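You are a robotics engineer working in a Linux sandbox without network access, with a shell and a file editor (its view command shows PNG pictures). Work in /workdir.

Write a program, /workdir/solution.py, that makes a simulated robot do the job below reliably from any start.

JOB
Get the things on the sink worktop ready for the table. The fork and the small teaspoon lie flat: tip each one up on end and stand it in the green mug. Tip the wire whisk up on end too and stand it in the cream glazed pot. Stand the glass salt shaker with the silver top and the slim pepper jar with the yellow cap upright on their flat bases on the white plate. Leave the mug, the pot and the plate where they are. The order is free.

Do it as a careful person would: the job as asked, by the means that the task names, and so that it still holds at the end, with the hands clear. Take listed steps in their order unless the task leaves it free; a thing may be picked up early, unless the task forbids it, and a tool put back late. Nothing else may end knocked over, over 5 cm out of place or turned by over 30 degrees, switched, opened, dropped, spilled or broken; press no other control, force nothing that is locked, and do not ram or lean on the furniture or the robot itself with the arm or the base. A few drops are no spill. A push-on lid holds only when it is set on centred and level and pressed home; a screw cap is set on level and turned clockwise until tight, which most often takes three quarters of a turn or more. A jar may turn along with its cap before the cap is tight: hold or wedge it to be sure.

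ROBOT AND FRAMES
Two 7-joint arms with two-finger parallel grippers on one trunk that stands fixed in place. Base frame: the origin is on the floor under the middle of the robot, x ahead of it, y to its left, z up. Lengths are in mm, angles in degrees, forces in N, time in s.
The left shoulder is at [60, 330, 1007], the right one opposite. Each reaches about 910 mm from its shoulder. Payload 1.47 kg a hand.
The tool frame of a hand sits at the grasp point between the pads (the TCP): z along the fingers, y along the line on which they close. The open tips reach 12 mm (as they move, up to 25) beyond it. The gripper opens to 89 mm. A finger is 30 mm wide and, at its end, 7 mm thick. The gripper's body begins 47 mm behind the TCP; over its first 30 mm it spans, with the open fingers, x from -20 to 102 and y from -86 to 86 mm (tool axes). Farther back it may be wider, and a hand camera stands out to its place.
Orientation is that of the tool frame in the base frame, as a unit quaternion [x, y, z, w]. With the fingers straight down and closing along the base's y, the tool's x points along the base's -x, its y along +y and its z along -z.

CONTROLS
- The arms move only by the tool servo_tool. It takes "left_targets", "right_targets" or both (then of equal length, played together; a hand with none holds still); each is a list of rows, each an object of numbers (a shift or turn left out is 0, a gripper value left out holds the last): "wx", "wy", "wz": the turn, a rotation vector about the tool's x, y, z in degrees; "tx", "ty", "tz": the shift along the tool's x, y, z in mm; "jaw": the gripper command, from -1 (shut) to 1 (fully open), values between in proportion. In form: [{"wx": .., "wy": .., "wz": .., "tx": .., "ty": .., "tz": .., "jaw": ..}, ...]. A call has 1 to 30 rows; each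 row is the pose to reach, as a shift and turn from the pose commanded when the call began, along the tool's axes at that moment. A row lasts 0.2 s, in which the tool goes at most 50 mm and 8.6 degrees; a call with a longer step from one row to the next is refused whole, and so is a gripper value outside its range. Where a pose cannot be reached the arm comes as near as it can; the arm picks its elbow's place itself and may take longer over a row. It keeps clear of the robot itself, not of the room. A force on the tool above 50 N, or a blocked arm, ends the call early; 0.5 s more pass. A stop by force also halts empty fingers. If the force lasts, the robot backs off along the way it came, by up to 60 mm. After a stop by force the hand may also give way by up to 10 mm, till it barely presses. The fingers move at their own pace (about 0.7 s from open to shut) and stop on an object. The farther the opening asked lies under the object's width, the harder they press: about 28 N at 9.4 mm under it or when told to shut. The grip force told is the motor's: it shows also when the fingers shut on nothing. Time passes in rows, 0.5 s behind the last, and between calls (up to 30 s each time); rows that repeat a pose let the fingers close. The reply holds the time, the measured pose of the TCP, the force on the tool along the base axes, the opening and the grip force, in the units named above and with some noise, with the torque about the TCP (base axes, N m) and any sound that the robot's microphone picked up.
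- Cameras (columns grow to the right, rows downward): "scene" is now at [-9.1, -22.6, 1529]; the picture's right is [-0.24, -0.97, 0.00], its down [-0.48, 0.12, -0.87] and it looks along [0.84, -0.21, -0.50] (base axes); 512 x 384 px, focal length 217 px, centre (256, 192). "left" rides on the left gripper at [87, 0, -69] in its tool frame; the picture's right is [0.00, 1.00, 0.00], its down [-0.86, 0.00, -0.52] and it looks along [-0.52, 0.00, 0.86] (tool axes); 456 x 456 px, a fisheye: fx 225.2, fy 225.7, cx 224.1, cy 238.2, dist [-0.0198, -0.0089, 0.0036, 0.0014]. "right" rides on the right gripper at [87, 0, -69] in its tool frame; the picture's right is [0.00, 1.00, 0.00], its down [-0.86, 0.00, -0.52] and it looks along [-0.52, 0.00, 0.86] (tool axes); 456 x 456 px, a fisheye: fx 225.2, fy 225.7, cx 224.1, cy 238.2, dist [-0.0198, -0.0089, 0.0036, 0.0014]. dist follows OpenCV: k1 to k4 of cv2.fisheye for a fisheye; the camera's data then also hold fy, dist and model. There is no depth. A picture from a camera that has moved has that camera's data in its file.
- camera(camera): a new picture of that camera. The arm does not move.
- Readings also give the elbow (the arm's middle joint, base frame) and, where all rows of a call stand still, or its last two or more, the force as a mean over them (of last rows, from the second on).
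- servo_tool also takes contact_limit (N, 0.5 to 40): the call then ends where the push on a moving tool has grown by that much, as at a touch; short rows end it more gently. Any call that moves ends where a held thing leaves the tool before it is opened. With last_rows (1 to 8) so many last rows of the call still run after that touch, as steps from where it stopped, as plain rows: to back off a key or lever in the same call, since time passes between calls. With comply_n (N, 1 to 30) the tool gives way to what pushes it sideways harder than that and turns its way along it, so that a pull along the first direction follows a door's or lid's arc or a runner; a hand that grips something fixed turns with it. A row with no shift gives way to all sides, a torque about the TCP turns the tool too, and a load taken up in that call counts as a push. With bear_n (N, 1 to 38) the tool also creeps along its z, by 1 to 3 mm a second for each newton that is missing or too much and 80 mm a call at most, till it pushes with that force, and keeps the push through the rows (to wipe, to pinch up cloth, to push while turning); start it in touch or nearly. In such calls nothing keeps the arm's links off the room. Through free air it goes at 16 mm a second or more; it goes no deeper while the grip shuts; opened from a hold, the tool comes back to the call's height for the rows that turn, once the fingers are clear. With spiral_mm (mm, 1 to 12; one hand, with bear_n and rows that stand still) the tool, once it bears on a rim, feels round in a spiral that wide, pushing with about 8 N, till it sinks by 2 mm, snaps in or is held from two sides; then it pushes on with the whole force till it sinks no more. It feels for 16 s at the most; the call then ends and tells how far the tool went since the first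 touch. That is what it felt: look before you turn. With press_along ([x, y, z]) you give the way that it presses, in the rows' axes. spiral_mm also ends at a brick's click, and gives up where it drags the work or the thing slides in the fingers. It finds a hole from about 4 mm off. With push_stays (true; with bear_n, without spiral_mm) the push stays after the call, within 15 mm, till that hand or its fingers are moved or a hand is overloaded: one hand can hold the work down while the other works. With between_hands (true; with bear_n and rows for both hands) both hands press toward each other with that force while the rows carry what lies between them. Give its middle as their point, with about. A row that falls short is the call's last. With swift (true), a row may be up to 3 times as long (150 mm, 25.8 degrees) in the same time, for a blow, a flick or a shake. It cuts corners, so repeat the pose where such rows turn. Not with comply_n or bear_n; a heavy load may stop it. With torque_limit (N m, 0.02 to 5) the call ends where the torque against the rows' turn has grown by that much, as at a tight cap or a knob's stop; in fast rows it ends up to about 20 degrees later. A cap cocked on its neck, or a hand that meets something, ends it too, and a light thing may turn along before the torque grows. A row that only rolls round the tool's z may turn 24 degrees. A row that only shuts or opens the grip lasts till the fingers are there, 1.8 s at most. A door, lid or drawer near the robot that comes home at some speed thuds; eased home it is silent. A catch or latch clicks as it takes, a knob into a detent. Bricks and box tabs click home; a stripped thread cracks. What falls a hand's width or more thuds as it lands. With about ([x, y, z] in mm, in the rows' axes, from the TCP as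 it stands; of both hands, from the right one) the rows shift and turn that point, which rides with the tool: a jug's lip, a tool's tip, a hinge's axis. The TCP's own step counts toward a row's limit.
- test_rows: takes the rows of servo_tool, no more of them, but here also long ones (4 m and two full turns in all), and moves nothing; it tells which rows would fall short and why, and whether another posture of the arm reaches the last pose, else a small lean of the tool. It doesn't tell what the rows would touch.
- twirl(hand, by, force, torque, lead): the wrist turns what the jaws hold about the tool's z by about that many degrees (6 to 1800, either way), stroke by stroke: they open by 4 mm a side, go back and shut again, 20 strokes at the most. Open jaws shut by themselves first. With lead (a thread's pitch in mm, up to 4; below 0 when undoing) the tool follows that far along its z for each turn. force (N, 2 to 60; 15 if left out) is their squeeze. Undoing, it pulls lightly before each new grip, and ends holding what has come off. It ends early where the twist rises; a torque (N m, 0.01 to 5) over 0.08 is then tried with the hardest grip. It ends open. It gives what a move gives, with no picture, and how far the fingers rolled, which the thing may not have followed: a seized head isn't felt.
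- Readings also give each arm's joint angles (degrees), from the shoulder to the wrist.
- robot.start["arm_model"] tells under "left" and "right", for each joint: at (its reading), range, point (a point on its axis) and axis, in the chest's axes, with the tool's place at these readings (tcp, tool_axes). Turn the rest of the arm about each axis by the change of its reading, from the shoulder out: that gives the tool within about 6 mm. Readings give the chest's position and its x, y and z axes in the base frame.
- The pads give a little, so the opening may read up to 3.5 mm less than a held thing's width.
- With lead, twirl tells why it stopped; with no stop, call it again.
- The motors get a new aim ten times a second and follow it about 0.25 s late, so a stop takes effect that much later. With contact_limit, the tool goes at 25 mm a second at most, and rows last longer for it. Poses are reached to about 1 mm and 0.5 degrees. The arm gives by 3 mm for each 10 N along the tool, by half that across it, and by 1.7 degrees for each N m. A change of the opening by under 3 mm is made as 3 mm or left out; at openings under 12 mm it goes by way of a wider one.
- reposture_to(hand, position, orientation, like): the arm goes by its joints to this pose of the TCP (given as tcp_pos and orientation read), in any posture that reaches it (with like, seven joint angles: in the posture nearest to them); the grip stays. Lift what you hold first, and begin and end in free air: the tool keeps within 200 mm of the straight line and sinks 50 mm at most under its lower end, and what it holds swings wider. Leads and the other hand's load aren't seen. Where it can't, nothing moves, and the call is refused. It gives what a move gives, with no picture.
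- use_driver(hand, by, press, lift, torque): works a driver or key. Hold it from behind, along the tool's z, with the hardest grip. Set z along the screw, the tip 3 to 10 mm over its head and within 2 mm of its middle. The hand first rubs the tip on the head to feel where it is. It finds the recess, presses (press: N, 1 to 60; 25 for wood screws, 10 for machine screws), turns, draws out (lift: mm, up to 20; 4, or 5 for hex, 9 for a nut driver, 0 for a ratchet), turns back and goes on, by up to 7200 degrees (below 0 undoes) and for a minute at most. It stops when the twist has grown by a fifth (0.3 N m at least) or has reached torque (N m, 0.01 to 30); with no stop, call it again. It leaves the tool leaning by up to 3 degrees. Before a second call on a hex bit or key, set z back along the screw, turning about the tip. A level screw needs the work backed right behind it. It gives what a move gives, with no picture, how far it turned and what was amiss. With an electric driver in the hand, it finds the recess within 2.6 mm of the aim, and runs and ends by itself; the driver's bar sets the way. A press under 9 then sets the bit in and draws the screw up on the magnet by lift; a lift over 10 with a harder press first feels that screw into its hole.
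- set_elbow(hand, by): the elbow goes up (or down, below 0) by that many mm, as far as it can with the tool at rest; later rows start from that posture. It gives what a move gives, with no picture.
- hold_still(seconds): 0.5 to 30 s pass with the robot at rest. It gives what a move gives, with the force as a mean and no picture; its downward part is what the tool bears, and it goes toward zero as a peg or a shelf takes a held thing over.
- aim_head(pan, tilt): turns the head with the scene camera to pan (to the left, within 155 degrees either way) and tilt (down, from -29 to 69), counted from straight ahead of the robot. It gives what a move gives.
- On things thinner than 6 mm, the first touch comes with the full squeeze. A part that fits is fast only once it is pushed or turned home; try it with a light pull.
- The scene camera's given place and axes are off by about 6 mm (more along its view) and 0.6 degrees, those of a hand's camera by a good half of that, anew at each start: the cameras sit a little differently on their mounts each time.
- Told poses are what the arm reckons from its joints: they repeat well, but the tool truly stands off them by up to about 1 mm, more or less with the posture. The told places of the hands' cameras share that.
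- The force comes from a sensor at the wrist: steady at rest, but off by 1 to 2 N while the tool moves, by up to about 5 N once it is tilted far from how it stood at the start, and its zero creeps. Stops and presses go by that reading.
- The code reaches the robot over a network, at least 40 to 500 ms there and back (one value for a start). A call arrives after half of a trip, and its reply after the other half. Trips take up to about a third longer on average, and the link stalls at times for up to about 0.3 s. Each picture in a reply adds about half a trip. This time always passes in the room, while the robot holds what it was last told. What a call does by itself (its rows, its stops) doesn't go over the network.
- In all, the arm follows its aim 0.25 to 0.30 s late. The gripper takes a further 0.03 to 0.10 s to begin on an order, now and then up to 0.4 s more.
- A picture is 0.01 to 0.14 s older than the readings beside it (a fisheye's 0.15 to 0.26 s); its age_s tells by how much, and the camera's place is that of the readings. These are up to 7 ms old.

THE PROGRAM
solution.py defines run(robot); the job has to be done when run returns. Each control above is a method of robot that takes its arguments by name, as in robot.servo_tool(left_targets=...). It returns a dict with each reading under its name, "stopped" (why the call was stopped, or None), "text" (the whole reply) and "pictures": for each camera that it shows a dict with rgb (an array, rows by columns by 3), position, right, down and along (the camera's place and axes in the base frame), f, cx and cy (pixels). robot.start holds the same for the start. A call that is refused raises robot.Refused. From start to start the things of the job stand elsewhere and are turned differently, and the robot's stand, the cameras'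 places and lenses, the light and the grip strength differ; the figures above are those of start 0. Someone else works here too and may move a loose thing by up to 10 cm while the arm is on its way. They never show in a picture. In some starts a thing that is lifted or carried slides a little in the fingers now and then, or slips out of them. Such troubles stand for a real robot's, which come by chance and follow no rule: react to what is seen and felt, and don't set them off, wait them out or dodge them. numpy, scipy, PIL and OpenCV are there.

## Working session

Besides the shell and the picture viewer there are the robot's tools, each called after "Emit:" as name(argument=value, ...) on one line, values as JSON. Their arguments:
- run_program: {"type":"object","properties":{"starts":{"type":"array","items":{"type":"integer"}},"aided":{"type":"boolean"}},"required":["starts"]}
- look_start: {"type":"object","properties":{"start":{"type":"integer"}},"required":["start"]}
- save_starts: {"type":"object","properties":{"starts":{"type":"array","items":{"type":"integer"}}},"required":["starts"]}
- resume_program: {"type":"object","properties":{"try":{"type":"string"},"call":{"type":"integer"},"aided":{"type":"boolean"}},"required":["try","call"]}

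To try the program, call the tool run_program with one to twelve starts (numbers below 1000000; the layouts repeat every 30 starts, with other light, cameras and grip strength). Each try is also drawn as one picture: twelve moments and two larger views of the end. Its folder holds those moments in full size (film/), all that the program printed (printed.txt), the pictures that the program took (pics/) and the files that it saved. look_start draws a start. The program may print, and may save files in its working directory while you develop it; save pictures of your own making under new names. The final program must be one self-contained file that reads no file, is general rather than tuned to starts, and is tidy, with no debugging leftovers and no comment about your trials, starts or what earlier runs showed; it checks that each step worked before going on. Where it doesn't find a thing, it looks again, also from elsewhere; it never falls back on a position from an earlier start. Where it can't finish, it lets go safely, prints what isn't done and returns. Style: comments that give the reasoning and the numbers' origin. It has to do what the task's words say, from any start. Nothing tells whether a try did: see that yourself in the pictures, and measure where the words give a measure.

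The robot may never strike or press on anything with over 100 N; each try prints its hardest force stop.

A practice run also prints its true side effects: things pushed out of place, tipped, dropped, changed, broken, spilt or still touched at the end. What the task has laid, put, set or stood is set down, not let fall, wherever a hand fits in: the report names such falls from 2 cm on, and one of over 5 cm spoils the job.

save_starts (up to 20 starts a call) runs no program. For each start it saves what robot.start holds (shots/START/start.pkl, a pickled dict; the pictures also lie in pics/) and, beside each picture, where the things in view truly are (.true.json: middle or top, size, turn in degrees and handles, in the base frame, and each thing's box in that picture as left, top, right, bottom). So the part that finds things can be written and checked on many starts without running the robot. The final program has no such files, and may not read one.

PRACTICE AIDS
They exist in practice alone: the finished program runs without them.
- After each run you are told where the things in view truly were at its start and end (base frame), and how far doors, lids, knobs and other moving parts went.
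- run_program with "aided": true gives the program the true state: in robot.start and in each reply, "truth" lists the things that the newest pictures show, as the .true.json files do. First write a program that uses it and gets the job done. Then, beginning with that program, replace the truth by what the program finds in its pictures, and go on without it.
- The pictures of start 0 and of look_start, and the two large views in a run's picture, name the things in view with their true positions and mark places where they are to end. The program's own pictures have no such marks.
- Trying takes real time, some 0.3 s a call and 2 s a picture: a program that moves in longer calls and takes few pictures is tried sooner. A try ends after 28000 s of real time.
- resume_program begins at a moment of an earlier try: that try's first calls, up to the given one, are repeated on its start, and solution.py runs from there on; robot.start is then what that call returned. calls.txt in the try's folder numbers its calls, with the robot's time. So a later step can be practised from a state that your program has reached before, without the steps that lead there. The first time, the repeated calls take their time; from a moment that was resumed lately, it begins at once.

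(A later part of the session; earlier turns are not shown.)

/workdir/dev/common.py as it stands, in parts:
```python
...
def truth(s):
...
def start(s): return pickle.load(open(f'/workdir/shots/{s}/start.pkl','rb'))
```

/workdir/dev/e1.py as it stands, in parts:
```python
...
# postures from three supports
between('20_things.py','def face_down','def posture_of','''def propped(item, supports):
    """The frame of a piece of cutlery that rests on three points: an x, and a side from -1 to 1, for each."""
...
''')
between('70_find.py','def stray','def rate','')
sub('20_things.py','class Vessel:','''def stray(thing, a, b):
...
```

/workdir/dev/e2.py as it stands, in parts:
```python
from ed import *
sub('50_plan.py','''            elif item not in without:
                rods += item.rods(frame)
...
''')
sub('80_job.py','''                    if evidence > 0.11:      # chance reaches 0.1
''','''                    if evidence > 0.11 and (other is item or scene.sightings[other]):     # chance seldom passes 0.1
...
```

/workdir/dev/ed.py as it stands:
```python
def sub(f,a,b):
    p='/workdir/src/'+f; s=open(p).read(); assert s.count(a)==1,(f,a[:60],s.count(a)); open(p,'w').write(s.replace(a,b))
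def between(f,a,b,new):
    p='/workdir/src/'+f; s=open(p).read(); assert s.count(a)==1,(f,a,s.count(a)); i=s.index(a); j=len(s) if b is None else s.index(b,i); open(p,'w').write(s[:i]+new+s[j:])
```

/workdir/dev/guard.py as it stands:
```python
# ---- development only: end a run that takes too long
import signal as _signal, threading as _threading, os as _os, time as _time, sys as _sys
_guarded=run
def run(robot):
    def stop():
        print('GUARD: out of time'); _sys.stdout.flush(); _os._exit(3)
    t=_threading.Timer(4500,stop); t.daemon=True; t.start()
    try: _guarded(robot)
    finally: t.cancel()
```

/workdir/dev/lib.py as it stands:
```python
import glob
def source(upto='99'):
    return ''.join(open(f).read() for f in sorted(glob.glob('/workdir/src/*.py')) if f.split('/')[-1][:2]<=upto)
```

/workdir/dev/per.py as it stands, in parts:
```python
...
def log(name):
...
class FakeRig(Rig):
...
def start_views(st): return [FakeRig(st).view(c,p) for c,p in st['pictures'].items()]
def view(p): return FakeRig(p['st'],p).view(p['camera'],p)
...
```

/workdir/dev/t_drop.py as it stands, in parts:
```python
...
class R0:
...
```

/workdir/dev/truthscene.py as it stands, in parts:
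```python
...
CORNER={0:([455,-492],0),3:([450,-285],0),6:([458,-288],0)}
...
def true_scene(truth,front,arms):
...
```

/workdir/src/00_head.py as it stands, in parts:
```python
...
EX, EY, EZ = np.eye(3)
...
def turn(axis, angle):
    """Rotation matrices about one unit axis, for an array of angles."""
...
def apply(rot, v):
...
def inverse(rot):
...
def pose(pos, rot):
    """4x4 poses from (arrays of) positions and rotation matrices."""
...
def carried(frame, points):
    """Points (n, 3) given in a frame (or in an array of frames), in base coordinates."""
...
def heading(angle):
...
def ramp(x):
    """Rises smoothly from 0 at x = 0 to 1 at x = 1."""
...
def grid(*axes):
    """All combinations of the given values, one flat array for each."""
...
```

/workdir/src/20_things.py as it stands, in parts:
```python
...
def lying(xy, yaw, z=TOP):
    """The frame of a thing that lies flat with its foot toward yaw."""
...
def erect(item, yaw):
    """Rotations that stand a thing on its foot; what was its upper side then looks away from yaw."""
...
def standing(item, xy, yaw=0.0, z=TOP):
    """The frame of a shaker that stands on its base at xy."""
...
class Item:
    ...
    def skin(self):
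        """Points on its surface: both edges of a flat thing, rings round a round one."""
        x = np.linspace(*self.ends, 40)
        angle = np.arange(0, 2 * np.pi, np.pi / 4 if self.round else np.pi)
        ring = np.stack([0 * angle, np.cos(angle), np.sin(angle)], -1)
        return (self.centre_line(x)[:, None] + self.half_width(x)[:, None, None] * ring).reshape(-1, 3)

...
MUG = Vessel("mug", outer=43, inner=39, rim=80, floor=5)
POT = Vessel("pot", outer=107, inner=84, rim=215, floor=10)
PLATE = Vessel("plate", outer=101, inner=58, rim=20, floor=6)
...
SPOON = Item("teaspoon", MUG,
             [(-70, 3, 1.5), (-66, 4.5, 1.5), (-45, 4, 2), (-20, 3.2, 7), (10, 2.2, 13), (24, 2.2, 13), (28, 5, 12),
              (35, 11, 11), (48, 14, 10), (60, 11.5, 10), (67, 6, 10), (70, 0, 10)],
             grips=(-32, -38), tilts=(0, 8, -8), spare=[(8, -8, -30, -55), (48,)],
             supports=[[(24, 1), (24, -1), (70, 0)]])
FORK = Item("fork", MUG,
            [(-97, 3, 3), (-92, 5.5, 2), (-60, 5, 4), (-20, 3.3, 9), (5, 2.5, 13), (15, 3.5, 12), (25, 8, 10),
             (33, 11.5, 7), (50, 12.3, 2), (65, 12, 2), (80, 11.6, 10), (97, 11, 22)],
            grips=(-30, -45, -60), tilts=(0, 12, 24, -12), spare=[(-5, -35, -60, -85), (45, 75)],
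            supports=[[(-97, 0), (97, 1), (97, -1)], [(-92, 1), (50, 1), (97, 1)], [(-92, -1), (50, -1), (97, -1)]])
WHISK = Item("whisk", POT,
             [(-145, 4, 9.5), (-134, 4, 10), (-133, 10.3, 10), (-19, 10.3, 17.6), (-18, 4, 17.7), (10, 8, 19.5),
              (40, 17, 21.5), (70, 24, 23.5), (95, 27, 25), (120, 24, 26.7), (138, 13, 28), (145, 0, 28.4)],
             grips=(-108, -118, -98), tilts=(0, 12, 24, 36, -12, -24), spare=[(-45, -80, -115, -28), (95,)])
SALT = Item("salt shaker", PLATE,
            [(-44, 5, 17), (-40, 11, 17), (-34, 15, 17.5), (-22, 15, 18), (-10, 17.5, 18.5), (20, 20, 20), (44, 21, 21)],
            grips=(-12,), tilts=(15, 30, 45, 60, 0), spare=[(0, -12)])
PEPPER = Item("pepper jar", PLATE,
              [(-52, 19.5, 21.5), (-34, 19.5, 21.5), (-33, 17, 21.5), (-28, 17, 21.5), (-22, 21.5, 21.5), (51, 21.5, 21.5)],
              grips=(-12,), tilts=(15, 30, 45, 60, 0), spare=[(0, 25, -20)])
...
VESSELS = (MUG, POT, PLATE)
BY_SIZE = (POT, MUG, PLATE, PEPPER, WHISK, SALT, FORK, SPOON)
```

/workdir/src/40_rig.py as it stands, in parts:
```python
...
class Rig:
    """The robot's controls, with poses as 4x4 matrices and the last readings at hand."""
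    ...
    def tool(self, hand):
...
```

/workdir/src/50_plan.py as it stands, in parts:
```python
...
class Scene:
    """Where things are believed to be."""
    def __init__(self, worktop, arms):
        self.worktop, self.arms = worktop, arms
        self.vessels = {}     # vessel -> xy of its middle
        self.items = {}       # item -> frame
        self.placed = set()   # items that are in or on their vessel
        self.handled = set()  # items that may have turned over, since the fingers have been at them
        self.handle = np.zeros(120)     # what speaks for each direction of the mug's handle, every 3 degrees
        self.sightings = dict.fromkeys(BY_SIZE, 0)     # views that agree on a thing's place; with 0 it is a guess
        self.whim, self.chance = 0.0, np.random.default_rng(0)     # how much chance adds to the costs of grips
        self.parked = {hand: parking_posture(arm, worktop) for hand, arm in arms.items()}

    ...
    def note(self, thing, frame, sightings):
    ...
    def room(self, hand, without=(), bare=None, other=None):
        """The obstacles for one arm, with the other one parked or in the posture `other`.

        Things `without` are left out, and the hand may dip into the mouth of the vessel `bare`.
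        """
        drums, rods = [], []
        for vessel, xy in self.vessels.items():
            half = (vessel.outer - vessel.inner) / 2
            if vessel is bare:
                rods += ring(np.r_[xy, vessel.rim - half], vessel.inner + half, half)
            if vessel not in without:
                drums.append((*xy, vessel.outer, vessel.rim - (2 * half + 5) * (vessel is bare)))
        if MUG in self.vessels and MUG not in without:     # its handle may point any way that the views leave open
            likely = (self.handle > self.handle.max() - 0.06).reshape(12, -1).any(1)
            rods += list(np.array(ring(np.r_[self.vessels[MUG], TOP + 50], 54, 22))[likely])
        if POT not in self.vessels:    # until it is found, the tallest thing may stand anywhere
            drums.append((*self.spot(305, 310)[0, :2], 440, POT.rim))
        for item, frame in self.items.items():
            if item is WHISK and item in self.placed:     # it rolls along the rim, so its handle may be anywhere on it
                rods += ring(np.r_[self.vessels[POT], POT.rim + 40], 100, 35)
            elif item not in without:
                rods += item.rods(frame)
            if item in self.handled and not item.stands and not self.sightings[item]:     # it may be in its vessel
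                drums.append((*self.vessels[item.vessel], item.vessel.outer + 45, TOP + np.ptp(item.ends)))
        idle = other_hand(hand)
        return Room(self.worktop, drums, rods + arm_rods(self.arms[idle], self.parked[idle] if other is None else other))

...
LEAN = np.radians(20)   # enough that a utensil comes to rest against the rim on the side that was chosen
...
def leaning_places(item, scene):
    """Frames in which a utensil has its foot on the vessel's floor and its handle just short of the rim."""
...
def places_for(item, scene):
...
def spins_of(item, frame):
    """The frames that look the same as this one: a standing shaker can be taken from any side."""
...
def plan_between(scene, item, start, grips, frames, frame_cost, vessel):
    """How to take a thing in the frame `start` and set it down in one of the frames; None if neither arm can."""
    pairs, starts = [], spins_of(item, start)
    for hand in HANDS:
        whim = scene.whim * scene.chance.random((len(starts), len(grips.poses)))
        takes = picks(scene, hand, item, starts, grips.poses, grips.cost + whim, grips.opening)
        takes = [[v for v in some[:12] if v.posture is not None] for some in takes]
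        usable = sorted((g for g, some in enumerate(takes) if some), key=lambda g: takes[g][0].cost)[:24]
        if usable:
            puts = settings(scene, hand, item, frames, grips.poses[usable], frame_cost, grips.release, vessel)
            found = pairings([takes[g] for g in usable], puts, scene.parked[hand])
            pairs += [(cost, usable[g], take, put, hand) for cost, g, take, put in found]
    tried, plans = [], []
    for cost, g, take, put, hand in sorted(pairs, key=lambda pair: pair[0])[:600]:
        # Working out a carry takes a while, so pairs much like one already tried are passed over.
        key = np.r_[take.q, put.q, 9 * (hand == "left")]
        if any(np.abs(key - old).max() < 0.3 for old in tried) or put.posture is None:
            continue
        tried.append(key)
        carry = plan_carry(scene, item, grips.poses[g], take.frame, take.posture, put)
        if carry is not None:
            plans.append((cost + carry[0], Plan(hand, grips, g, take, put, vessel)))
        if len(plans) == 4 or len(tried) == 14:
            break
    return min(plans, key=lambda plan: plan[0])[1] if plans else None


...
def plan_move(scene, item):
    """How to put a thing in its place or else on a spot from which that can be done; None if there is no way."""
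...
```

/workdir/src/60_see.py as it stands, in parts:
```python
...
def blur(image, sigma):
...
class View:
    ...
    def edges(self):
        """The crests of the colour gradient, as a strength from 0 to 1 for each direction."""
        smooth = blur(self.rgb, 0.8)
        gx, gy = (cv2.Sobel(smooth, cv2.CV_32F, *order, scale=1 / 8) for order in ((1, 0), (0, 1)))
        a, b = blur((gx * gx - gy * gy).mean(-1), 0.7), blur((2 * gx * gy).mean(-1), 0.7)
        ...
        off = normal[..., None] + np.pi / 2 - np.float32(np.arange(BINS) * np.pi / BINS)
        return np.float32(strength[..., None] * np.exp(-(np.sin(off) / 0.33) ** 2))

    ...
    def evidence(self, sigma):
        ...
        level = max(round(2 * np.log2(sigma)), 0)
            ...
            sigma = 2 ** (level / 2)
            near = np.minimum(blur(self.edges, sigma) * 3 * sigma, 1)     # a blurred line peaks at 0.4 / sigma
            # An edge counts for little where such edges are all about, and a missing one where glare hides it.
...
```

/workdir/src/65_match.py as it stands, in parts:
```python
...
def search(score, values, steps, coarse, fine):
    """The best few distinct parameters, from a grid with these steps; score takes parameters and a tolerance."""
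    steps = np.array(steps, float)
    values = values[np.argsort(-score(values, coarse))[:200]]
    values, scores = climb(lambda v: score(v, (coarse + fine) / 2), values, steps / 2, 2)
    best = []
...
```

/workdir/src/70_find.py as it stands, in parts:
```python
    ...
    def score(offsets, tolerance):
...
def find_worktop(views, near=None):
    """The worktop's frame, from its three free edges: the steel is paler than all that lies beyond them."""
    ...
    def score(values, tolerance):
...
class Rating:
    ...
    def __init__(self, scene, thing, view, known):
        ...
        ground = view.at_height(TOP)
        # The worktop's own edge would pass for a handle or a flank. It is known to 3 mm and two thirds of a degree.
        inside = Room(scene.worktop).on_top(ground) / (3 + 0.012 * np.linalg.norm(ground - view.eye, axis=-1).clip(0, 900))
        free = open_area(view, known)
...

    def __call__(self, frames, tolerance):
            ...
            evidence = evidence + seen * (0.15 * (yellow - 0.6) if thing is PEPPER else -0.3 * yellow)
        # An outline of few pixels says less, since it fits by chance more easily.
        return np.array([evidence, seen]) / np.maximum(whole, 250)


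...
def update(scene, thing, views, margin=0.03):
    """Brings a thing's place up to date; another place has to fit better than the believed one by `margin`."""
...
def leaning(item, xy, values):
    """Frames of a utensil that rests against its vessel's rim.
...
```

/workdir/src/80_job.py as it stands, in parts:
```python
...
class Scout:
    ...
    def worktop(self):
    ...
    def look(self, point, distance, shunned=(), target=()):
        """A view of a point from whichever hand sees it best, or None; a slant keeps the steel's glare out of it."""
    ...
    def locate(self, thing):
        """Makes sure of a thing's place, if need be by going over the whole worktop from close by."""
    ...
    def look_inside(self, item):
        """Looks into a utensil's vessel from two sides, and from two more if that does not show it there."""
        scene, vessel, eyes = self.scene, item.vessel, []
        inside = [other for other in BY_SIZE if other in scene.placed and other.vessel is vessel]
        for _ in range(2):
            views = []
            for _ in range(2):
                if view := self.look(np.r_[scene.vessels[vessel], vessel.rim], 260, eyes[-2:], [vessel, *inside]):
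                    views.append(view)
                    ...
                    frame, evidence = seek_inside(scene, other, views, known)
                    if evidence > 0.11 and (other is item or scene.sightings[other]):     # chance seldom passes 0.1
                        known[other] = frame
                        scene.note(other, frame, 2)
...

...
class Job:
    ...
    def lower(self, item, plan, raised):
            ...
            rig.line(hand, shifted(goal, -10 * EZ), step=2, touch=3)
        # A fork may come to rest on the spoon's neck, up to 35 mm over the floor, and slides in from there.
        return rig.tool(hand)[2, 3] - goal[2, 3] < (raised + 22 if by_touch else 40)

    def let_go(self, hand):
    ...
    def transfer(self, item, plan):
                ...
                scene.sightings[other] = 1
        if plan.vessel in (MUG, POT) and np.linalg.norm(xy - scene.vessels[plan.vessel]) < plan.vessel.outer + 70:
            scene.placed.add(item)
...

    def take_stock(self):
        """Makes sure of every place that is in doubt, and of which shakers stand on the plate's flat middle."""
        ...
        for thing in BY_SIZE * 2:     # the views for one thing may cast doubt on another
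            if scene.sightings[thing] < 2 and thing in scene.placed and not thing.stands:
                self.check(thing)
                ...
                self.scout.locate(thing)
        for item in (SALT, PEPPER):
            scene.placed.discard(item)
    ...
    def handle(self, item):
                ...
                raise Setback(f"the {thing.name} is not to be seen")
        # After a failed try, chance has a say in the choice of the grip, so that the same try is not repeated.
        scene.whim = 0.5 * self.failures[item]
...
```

View /workdir/pics/a.png

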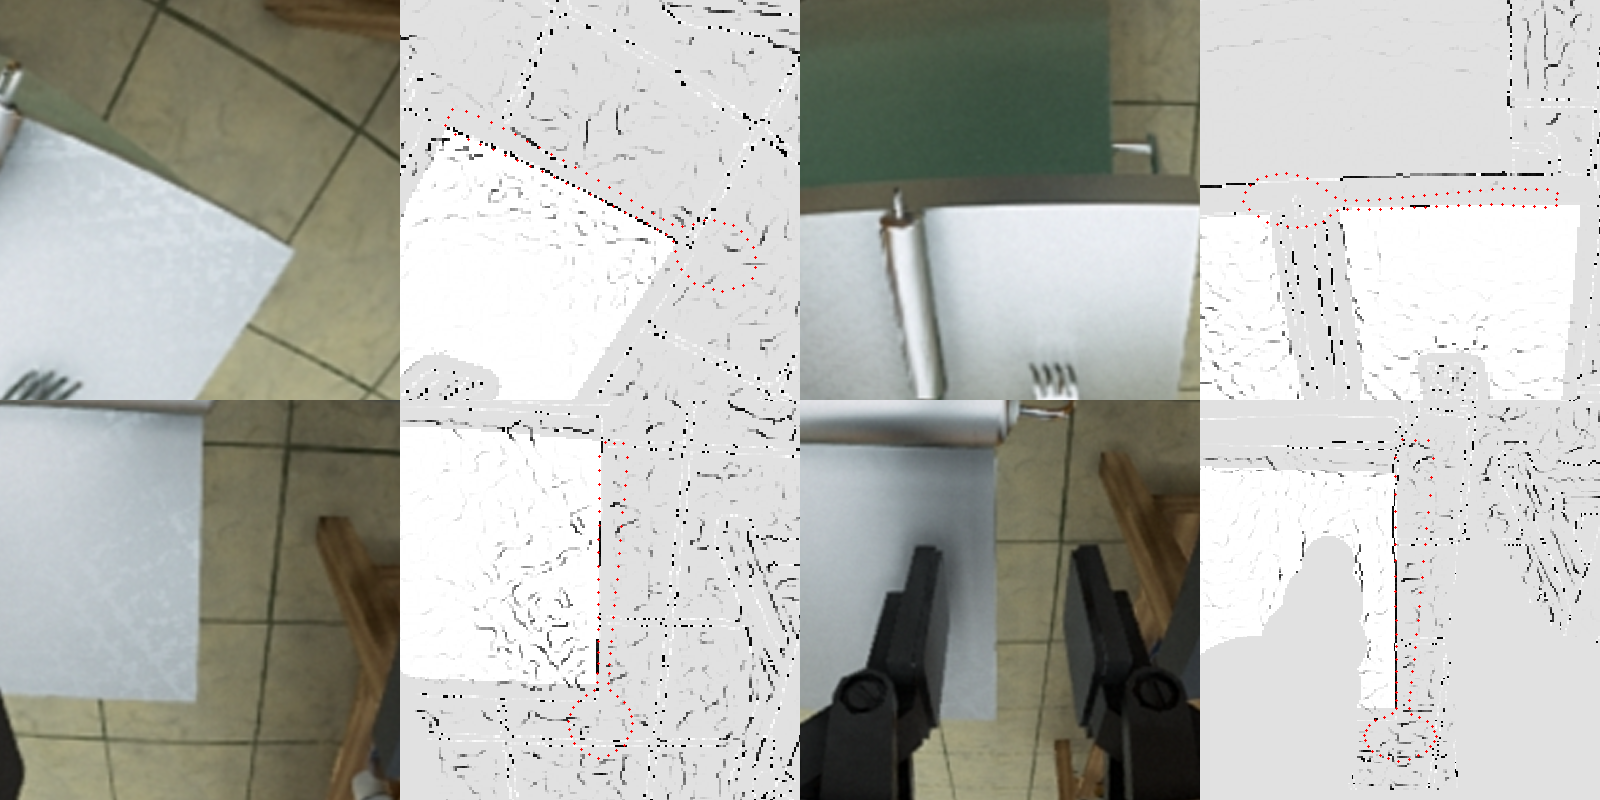

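```bash
cd /workdir/dev; cat > t_mem.py <<'E'
from per import *
import resource,per
rss=lambda s:print(s,resource.getrusage(0).ru_maxrss//1024,'MB',round(time.process_time(),1))
rss('import'); st,L=log('026_start336'); del L[8:]; rss('log'); rig=FakeRig(st)
w=find_worktop(start_views(st))[0]; rss('worktop'); sc=Scene(w,rig.arms); rss('scene')
vs=[view(p) for p in L[:4]]
for k in BY_SIZE: update(sc,k,vs); rss(k.name)
del vs
for k in (SPOON,WHISK,SALT): plan_move(sc,k); rss('plan')
E
export OMP_NUM_THREADS=1; python3 t_mem.py
```

```text
import 118 MB 0.6
log 250 MB 1.4
worktop 250 MB 2.4
scene 250 MB 2.5
pot 313 MB 4.6
mug 351 MB 5.4
plate 351 MB 5.8
pepper jar 357 MB 6.3
whisk 477 MB 13.6
salt shaker 477 MB 14.0
fork 477 MB 18.2
teaspoon 477 MB 21.5
plan 477 MB 24.6
plan 477 MB 27.0
plan 477 MB 29.6
```

```bash
cd /workdir/dev; cat > e3.py <<'E'
from ed import *
sub('65_match.py','''    steps = np.array(steps, float)
    values = values[np.argsort(-score(values, coarse))[:200]]
''','''    steps, scores, parts = np.array(steps, float), np.empty(len(values)), len(values) // 15000 + 1
    for k in range(parts):     # in parts, to save memory
        scores[k::parts] = score(values[k::parts], coarse)
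    values = values[np.argsort(-scores)[:200]]
''')
sub('60_see.py',"return np.float32(strength[..., None] * np.exp(-(np.sin(off) / 0.33) ** 2))","return np.float16(strength[..., None] * np.exp(-(np.sin(off) / 0.33) ** 2))")
sub('60_see.py',"blur(self.edges, sigma)","blur(np.float32(self.edges), sigma)")
sub('70_find.py','''        # An outline of few pixels says less''','''        if thing not in VESSELS:     # any straight edge passes for one side of a handle, so more has to be in sight
            evidence = evidence * ramp((seen / np.maximum(whole, 1) - 0.3) / 0.25)
        # An outline of few pixels says less''')
sub('70_find.py','It is known to 3 mm and two thirds of a degree.','It is known to 6 mm and two thirds of a degree.')
sub('70_find.py','/ (3 + 0.012 *','/ (6 + 0.012 *')
sub('50_plan.py','''            if item in self.handled and not item.stands and not self.sightings[item]:     # it may be in its vessel
''','''            lost = item in self.handled and not self.sightings[item]
            if lost and item.vessel not in (PLATE, bare):     # it may have fallen into its vessel, and stick out
''')
between('80_job.py','''        if plan.vessel in (MUG, POT) and np.linalg.norm(xy''','    def take_stock','''        if done and plan.vessel in (MUG, POT):
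            scene.placed.add(item)
            scene.note(item, visit.frame, 1)
        else:
            scene.note(item, standing(item, xy) if item.stands else lying(xy, np.arctan2(held[1, 0], held[0, 0])), 0)
        return done

    def check(self, item):
        """Finds out whether a utensil that has been handled stands in its vessel or lies on the worktop."""
        scene, scout, frame = self.scene, self.scout, self.scene.items[item]
        was_put = item in scene.placed
        if was_put:
            if scout.look_inside(item):
                return
            scene.placed.discard(item)
            scene.note(item, lying(frame[:2, 3], 0.0), 0)
        # One that slipped may have fallen in. That is looked for last, as the sign of it is the less certain one.
        if scout.locate(item):
            return
        scene.placed.add(item)
        scene.note(item, frame if was_put else places_for(item, scene)[0][0], 1)
        if scout.look_inside(item):
            return
        if was_put:
            print(f"Not sure: the {item.name} was let go in the {item.vessel.name}, but is not to be made out there.")
            scene.sightings[item] = 2
        else:
            scene.placed.discard(item)
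            scene.note(item, frame, 0)

''')
between('80_job.py','''            if scene.sightings[thing] < 2 and thing in scene.placed and not thing.stands:''','''        for item in (SALT, PEPPER):''','''            if scene.sightings[thing] < 2 and (thing in scene.placed or thing not in self.scout.unfound):
                if thing in scene.handled and not thing.stands:
                    self.check(thing)
                else:
                    self.scout.locate(thing)
''')
sub('80_job.py','''                    if evidence > 0.11 and (other is item or scene.sightings[other]):     # chance seldom passes 0.1
''','''                    if evidence > 0.11:     # chance seldom passes 0.1
''')
sub('80_job.py','''        scene, vessel, eyes = self.scene, item.vessel, []
''','''        scene, vessel, eyes = self.scene, item.vessel, self.eyes[item.vessel]
''')
sub('80_job.py','''        for _ in range(2):
            views = []
            for _ in range(2):
                if view := self.look(np.r_[scene.vessels[vessel], vessel.rim], 260, eyes[-2:], [vessel, *inside]):''','''        for _ in range(2):
            views = []
            for _ in range(2):
                if view := self.look(np.r_[scene.vessels[vessel], vessel.rim], 260, eyes[-2:], [vessel, *inside]):''')
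sub('80_job.py','''        # A fork may come to rest on the spoon's neck, up to 35 mm over the floor, and slides in from there.
        return rig.tool(hand)[2, 3] - goal[2, 3] < (raised + 22 if by_touch else 40)
''','''        # A fork that rests on the spoon up to 25 mm over the floor still slides in; from 40 mm it topples out.
        return rig.tool(hand)[2, 3] - goal[2, 3] < raised + 22
''')
E
python3 e3.py; export OMP_NUM_THREADS=1; python3 t_mem.py | tr '\n' ';'; grep -n "def leaning_places" -A38 ../src/50_plan.py
```

```text
import 118 MB 0.6;log 238 MB 1.4;worktop 238 MB 2.5;scene 238 MB 2.5;pot 281 MB 4.9;mug 319 MB 5.8;plate 319 MB 6.1;pepper jar 325 MB 6.7;whisk 325 MB 14.4;salt shaker 325 MB 14.9;fork 325 MB 19.4;teaspoon 325 MB 22.8;plan 325 MB 25.9;plan 325 MB 28.1;plan 325 MB 30.7;142:def leaning_places(item, scene):
143-    """Frames in which a utensil has its foot on the vessel's floor and its handle just short of the rim."""
144-    vessel = item.vessel
145-    others = [other for other in scene.placed if other.vessel is vessel and other is not item]
146-    # A utensil that is there already crosses the middle, so the next one may go down beside it.
147-    yaw, side, aside = grid(np.radians(np.arange(0, 360, 15)), np.radians(np.arange(0, 360, 30)), [0, 14, -14] if others else [0])
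148-    toward = yaw + np.pi + side      # side 0 leans toward the hand
149-    rot = turn(EZ, toward) @ turn(EY, LEAN) @ turn(EZ, -toward) @ erect(item, yaw)
150-    skin = (item.skin() - item.foot) @ inverse(rot)
151-    rise = vessel.floor - skin[..., 2].min(1)
152-    inside = skin[..., 2] + rise[:, None] < vessel.rim + 2
153-    # Slide it toward the rim, leaving a fifth of the radius: a handle that wedges there pushes the vessel away.
154-    along = (skin * heading(toward)[:, None]).sum(-1)
155-    across = (skin * heading(toward + np.pi / 2)[:, None]).sum(-1) + aside[:, None]
156-    slack = np.sqrt(np.maximum((0.8 * vessel.inner) ** 2 - across ** 2, 0)) - along
157-    slide = np.where(inside, slack, np.inf).min(1)
158-    foot = heading(toward) * slide[:, None] + heading(toward + np.pi / 2) * aside[:, None] + rise[:, None] * EZ
159-    frames = pose(np.r_[scene.vessels[vessel], 0] + foot - apply(rot, item.foot), rot)
160-    # Flat cutlery rests best on its face; leaning on its edge it rolls over first.
161-    cost = (0.0 if item.round else 0.4) * np.abs(np.sin(side))
162-    cost += 0.3 * np.maximum(np.where(inside, np.hypot(along + slide[:, None], across), 0).max(1) - 0.8 * vessel.inner, 0)
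163-    for other in others:
164-        cost += 0.12 * np.maximum(10 - way_down_gap(item, frames, other, scene.items[other]), 0)
165-    best = np.argsort(cost)[:300]
166-    return frames[best], cost[best]
167-
168-
169-def way_down_gap(item, frames, other, other_frame):
170-    """How near a thing comes to another while it is lowered into its place."""
171-    own, theirs = np.float32(carried(frames, item.skin())), np.float32(carried(other_frame, other.skin()))
172-    d = own[:, :, None] - theirs
173-    d[..., 2] = np.maximum(d[..., 2], 0)     # on the way it passes through all higher places
174-    return np.linalg.norm(d, axis=-1).min((1, 2))
175-
176-
177-def plate_places(item, scene):
178-    """Frames in which a shaker stands on the plate's flat middle, with room for the other one."""
179-    # 30 mm from the middle the base stays 7 mm inside the flat, and two opposite shakers are 17 mm apart.
180-    where, yaw = grid(np.radians(np.arange(0, 360, 45)), np.radians(np.arange(0, 360, 20)))
```

```bash
cd /workdir/dev; cat > e4.py <<'E'
from ed import *
between('50_plan.py','def leaning_places','def plate_places','''def leaning_places(item, scene):
    """Frames in which a utensil has its foot on the vessel's floor and its handle just short of the rim."""
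    vessel, room = item.vessel, 0.8 * item.vessel.inner     # a handle that wedges at the rim pushes the vessel away
    others = [other for other in scene.placed if other.vessel is vessel and other is not item]
    # A utensil that is there already may cross the middle, so the next one can also go down beside it, and steeper.
    yaw, side, aside, lean = grid(np.radians(np.arange(0, 360, 15)), np.radians(np.arange(0, 360, 30)),
                                  [0, 10, -10, 18, -18] if others else [0], [LEAN, LEAN / 2] if others else [LEAN])
    toward = yaw + np.pi + side      # side 0 leans toward the hand
    rot = turn(EZ, toward) @ turn(EY, lean) @ turn(EZ, -toward) @ erect(item, yaw)
    skin = (item.skin() - item.foot) @ inverse(rot)
    rise = vessel.floor - skin[..., 2].min(1)
    inside = skin[..., 2] + rise[:, None] < vessel.rim + 2
    along = (skin * heading(toward)[:, None]).sum(-1)
    across = (skin * heading(toward + np.pi / 2)[:, None]).sum(-1) + aside[:, None]
    slide = np.where(inside, np.sqrt(np.maximum(room ** 2 - across ** 2, 0)) - along, np.inf).min(1)
    foot = heading(toward) * slide[:, None] + heading(toward + np.pi / 2) * aside[:, None] + rise[:, None] * EZ
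    frames = pose(np.r_[scene.vessels[vessel], 0] + foot - apply(rot, item.foot), rot)
    # Flat cutlery rests best on its face; leaning on its edge it rolls over first.
    cost = (0.0 if item.round else 0.4) * np.abs(np.sin(side)) + 0.3 * (lean < LEAN)
    cost += 0.3 * np.maximum(np.where(inside, np.hypot(along + slide[:, None], across), 0).max(1) - room, 0)
    for other in others:     # that one's place is known to about 5 mm
        gap = np.array([way_down_gap(item, frame, other, scene.items[other]) for frame in frames])
        cost += 0.12 * np.maximum(12 - gap, 0) + 0.5 * np.maximum(6 - gap, 0)
    best = np.argsort(cost)[:400]
    return frames[best], cost[best]


def way_down_gap(item, frame, other, other_frame):
    """How near a thing comes to another while it is lowered into its place."""
    d = carried(frame, item.skin())[:, None] - carried(other_frame, other.skin())
    d[..., 2] = np.maximum(d[..., 2], 0)     # on the way it passes through all higher places
    return np.sqrt(np.einsum("...i,...i", d, d).min())


''')
sub('20_things.py','''        """Points on its surface: both edges of a flat thing, rings round a round one."""
        x = np.linspace(*self.ends, 40)
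        angle = np.arange(0, 2 * np.pi, np.pi / 4 if self.round else np.pi)
        ring = np.stack([0 * angle, np.cos(angle), np.sin(angle)], -1)
''','''        """Points on its surface: rings round a round thing, the middle and the edges of a flat one."""
        x, angle = np.linspace(*self.ends, 40), np.arange(8 if self.round else 3) * np.pi / (4 if self.round else 2)
        ring = np.stack([0 * angle, np.cos(angle), np.sin(angle) * self.round], -1)
''')
E
python3 e4.py; cat > t_second.py <<'E'
from t_drop import *
for s in map(int,sys.argv[1:]):
    d=start(s); rig=Rig(R0(d)); sc=true_scene(truth(s).values(),CORNER.get(s,[None])[0],rig.arms); rng=np.random.default_rng(s); out=[]; t0=time.time()
    for k in BY_SIZE: sc.sightings[k]=2
    for n in range(3):
        p=plan_move(sc,SPOON); sc.items[SPOON]=p.put.frame
        if p.vessel: break
    sc.placed.add(SPOON); up=p.put.frame[:3,:3]@SPOON.up; to=np.arctan2(up[1],up[0]); f0=sc.items[FORK]
    for back,dt in ((0,0),(30,0),(30,1),(30,-1)):
        sc.items[SPOON]=leaning(SPOON,sc.vessels[MUG],np.array([[to+dt+rng.normal()*.2,back,rng.normal()*5,0,rng.normal()*.3]]))[0]; sc.items[FORK]=f0; r=''
        for n in range(3):
            p=plan_move(sc,FORK)
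            if p is None: r+='NONE'; break
            if p.vessel:
                u=p.put.frame[:3,:3]@FORK.up; sk=carried(p.put.frame,FORK.skin()); sk=sk[sk[:,2]<MUG.rim]
                r+='gap %.0f lean %.0f r %.0f'%(way_down_gap(FORK,p.put.frame,SPOON,sc.items[SPOON]),np.degrees(np.arccos(u[2])),np.linalg.norm(sk[:,:2]-sc.vessels[MUG],axis=1).max()); break
            sc.items[FORK]=p.put.frame; r+='R '
        out.append(r)
    print(s,' | '.join(out),'%.0f'%(time.time()-t0),flush=True)
E
export OMP_NUM_THREADS=1; python3 t_second.py $(seq 0 14) > o0 2>&1 & python3 t_second.py $(seq 15 29) > o1 2>&1; wait; cat o0 o1
```

```text
0 gap 12 lean 20 r 31 | gap 6 lean 20 r 31 | gap 7 lean 10 r 30 | gap 6 lean 20 r 31 30
1 gap 11 lean 20 r 31 | gap 3 lean 20 r 31 | gap 7 lean 10 r 39 | gap 5 lean 20 r 31 14
2 gap 13 lean 20 r 31 | gap 9 lean 20 r 31 | gap 7 lean 10 r 36 | gap 7 lean 20 r 31 25
3 gap 12 lean 20 r 31 | gap 5 lean 20 r 31 | gap 6 lean 20 r 31 | gap 6 lean 20 r 31 39
4 gap 12 lean 20 r 31 | gap 10 lean 20 r 31 | gap 9 lean 20 r 31 | gap 6 lean 20 r 31 24
5 gap 12 lean 20 r 31 | gap 7 lean 10 r 30 | gap 7 lean 20 r 31 | gap 7 lean 10 r 30 16
6 gap 11 lean 10 r 30 | gap 7 lean 20 r 31 | gap 7 lean 20 r 31 | gap 6 lean 20 r 31 38
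7 gap 11 lean 20 r 31 | gap 6 lean 20 r 31 | gap 8 lean 20 r 31 | gap 5 lean 20 r 31 32
8 gap 13 lean 20 r 31 | gap 6 lean 10 r 31 | gap 4 lean 20 r 31 | gap 6 lean 10 r 30 19
9 gap 11 lean 20 r 31 | gap 6 lean 10 r 31 | gap 5 lean 20 r 31 | gap 7 lean 10 r 31 20
10 gap 12 lean 20 r 31 | gap 6 lean 20 r 31 | gap 6 lean 20 r 31 | gap 5 lean 20 r 31 19
11 gap 11 lean 20 r 31 | gap 4 lean 10 r 30 | gap 3 lean 10 r 31 | gap 8 lean 20 r 31 14
12 gap 8 lean 10 r 32 | gap 7 lean 10 r 31 | gap 7 lean 20 r 31 | gap 4 lean 10 r 31 14
13 gap 8 lean 20 r 31 | gap 6 lean 10 r 36 | gap 3 lean 10 r 31 | gap 3 lean 20 r 31 15
14 gap 12 lean 20 r 31 | gap 6 lean 20 r 31 | gap 12 lean 10 r 38 | gap 11 lean 10 r 30 20
15 gap 14 lean 20 r 31 | gap 5 lean 20 r 31 | gap 9 lean 20 r 31 | gap 8 lean 10 r 30 22
16 gap 12 lean 20 r 31 | gap 6 lean 20 r 31 | gap 5 lean 20 r 31 | gap 7 lean 20 r 31 25
17 gap 12 lean 20 r 31 | gap 6 lean 10 r 31 | gap 5 lean 10 r 30 | gap 11 lean 20 r 31 23
18 gap 8 lean 20 r 31 | gap 8 lean 10 r 31 | gap 5 lean 20 r 31 | gap 7 lean 20 r 31 20
19 gap 11 lean 20 r 31 | gap 9 lean 20 r 31 | gap 6 lean 10 r 30 | gap 6 lean 20 r 31 17
20 gap 12 lean 20 r 31 | gap 3 lean 10 r 31 | gap 7 lean 10 r 30 | gap 12 lean 10 r 37 14
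21 gap 11 lean 10 r 31 | gap 4 lean 20 r 31 | gap 8 lean 10 r 30 | gap 6 lean 10 r 30 19
22 gap 11 lean 20 r 31 | gap 6 lean 10 r 31 | gap 4 lean 10 r 32 | gap 5 lean 10 r 30 15
23 gap 12 lean 20 r 31 | gap 6 lean 10 r 36 | gap 12 lean 20 r 39 | gap 1 lean 20 r 31 12
24 gap 11 lean 20 r 31 | gap 5 lean 20 r 31 | gap 10 lean 20 r 31 | gap 6 lean 20 r 31 22
25 gap 9 lean 10 r 31 | gap 12 lean 10 r 38 | gap 5 lean 10 r 31 | gap 5 lean 10 r 30 14
26 gap 13 lean 10 r 31 | gap 10 lean 20 r 31 | gap 6 lean 10 r 30 | gap 6 lean 20 r 31 26
27 gap 9 lean 20 r 31 | gap 6 lean 20 r 31 | gap 5 lean 20 r 31 | gap 5 lean 20 r 31 14
28 gap 12 lean 20 r 31 | gap 5 lean 10 r 30 | gap 7 lean 20 r 31 | gap 6 lean 20 r 31 17
29 gap 12 lean 20 r 31 | gap 7 lean 20 r 31 | gap 6 lean 10 r 30 | gap 6 lean 20 r 31 34
```

```bash
cd /workdir/dev; cat > e5.py <<'E'
from ed import *
sub('50_plan.py','''    cost += 0.3 * np.maximum(np.where(inside, np.hypot(along + slide[:, None], across), 0).max(1) - room, 0)
    for other in others:''','''    fits = np.where(inside, np.hypot(along + slide[:, None], across), 0).max(1) < room + 2
    frames, cost = frames[fits], cost[fits]
    for other in others:''')
sub('50_plan.py','''    pairs, starts = [], spins_of(item, start)
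''','''    pairs, starts = [], spins_of(item, start)
    frame_cost = frame_cost + scene.whim * scene.chance.random(len(frames))
''')
sub('50_plan.py','how much chance adds to the costs of grips','how much chance adds to the costs of plans')
sub('80_job.py','chance has a say in the choice of the grip,','chance has a say in grip and place,')
E
python3 e5.py; export OMP_NUM_THREADS=1; python3 t_second.py 1 2 13 23 25 > o0 2>&1 & python3 t_plan.py 0 3 6 9 12 15 18 21 24 27  > o1 2>&1; wait; cat o0 o1; for s in 331 334 340 335; do grep "inside\|filled" ../runs/026_start$s/full.txt | cut -c1-130; done; grep -B8 -A6 "not where" ../runs/026_start330/full.txt | cut -c1-130
```

```text
1 gap 11 lean 20 r 31 | gap 3 lean 20 r 31 | gap 2 lean 10 r 31 | gap 5 lean 20 r 31 12
2 gap 13 lean 20 r 31 | gap 9 lean 20 r 31 | gap 4 lean 20 r 31 | gap 7 lean 20 r 31 22
13 gap 8 lean 20 r 31 | gap 2 lean 10 r 32 | gap 3 lean 10 r 31 | gap 3 lean 20 r 31 14
23 gap 12 lean 20 r 31 | gap 2 lean 10 r 31 | gap 3 lean 10 r 31 | gap 1 lean 10 r 32 10
25 gap 9 lean 10 r 31 | gap 4 lean 10 r 30 | gap 5 lean 10 r 32 | gap 5 lean 10 r 30 13
0 te r c1.2 n20 2s | fo r c1.4 n22 6s | wh r c2.7 n27 2s | sa r c1.9 n10 2s | pe r c1.0 n11 2s
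3 te l c1.1 n17 3s | fo r c1.5 n21 8s | wh l c2.3 n28 3s | sa r c1.2 n10 2s | pe r c1.1 n10 2s
6 te r c1.2 n16 4s | fo l c1.1 n17 8s | wh l c3.1 n32 3s | sa l c1.3 n15 3s | pe r c1.0 n9 2s
9 te l c1.9 n16 2s | fo l c1.3 n17 5s | wh r c2.5 n30 2s | sa r c0.8 n10 3s | pe r c0.7 n10 3s
12 te l c1.5 n22 2s | fo l c2.6 n23 3s | wh r c2.4 n29 3s | sa r c0.9 n15 3s | pe r c0.9 n10 3s
15 te l c1.9 n24 2s | fo l c1.8 n28 7s | wh r c2.1 n27 3s | sa r c1.1 n12 3s | pe r c0.9 n9 3s
18 te l c2.0 n29 2s | fo l c1.9 n25 5s | wh r c2.4 n27 3s | sa r c1.1 n12 3s | pe r c1.0 n11 3s
21 te l c1.7 n17 2s | fo l c1.3 n17 5s | wh r c2.6 n26 3s | sa r c0.8 n9 4s | pe r c1.1 n11 3s
24 te l c1.7 n25 1s | fo l c1.1 n16 6s | wh r c2.2 n28 2s | sa r c0.9 n11 3s | pe r c0.8 n9 2s
27 te l c2.6 n26 1s | fo l c1.6 n21 4s | wh l RELAY c0.1 n4 9s | wh r c3.1 n29 2s | sa r c1.5 n10 3s | pe r c1.2 n9 3s
      inside teaspoon 0.24 ('err', array([-1.,  3.,  1.]), 'true rel', array([ 12., -32.,  66.]), 'tilt', 65)
      inside fork 0.27 ('err', array([-2., -2., -1.]), 'true rel', array([ 34., -14.,  78.]), 'tilt', 54)
      inside teaspoon 0.21 ('err', array([-7., 10., -1.]), 'true rel', array([ 12., -30.,  66.]), 'tilt', 65)
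      filled True [-29.   1. 124.]
      filled True [-29.   1. 124.]
      inside teaspoon 0.23 ('err', array([-7.,  3., -4.]), 'true rel', array([35., -0., 68.]), 'tilt', 69)
      inside fork 0.21 ('err', array([ 2.,  5., -3.]), 'true rel', array([ 33., -11.,  78.]), 'tilt', 54)
      inside teaspoon 0.09 ('err', array([-7.,  5., -2.]), 'true rel', array([34., -0., 68.]), 'tilt', 69)
      inside fork 0.20 ('err', array([ -2.,   6., -11.]), 'true rel', array([ 33., -11.,  78.]), 'tilt', 54)
      inside teaspoon 0.14 ('err', array([ -7.,   1., -10.]), 'true rel', array([34.,  0., 68.]), 'tilt', 69)
      filled True [-23.  -3. 133.]
      filled True [-23.  -3. 133.]
      inside teaspoon 0.32 ('err', array([ 0.,  0., -4.]), 'true rel', array([14.,  1., 56.]), 'tilt', 49)
      inside fork 0.16 ('err', array([-6., 16., -7.]), 'true rel', array([38., -5., 79.]), 'tilt', 55)
      inside teaspoon 0.12 ('err', array([  5., -10.,   8.]), 'true rel', array([16.,  9., 56.]), 'tilt', 50)
      filled True [-32.   1. 125.]
      filled True [-32.   1. 125.]
      inside teaspoon 0.28 ('err', array([-2.,  4., -7.]), 'true rel', array([29., -6., 67.]), 'tilt', 111)
      inside fork 0.32 ('err', array([-1.,  2., -1.]), 'true rel', array([30., 18., 78.]), 'tilt', 54)
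      inside teaspoon 0.23 ('err', array([-5.,  2., -0.]), 'true rel', array([21., -3., 56.]), 'tilt', 134)
      filled True [-27.  11. 125.]
      filled True [-27.  11. 125.]
     *mug         2->3 stay 0.33/1.0 seek 0.34/1.0 err [-0. -0.] handle [10] 10.8
      inside fork 0.28 ('err', array([-3.,  1., -1.]), 'true rel', array([30., 17., 78.]), 'tilt', 54)
      inside teaspoon 0.18 ('err', array([-3.,  5., -2.]), 'true rel', array([ 27., -16.,  65.]), 'tilt', 63)
  [32] right close pot t=230
     *pot         1->2 stay 0.22/1.0 seek 0.23/1.0 err [3. 1.]
== whisk right  try 1 open 47 at [ 638.7 -268.7  910. ] to [ 810.9   81.4 1060.9] up [-33.    8.9  94. ] tool z [ -0.7 -20.8 -97.8
  [33] right hover whisk t=244
     *whisk       2->1 stay -0.27/1.0 seek 0.20/0.9 err [ 6.  0. -5.]
the whisk is not where it was
  [34] right close whisk t=248
     *whisk       1->2 stay 0.11/0.9 seek 0.13/0.9 err [ 7.  1. -4.]
  [35] left close pot t=257
     *pot         1->2 stay 0.29/0.9 seek 0.29/0.9 err [ 2. -1.]
== whisk right  try 2 open 47 at [ 721.5 -268.3  910. ] to [ 810.6   79.9 1060.9] up [-33.    8.9  94. ] tool z [  6.8 -19.7 -97.8
  [36] right hover whisk t=273
```

```bash
cd /workdir/dev; python3 build.py 99 truthscene.py logger.py
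```

```text
undefined: set()
```

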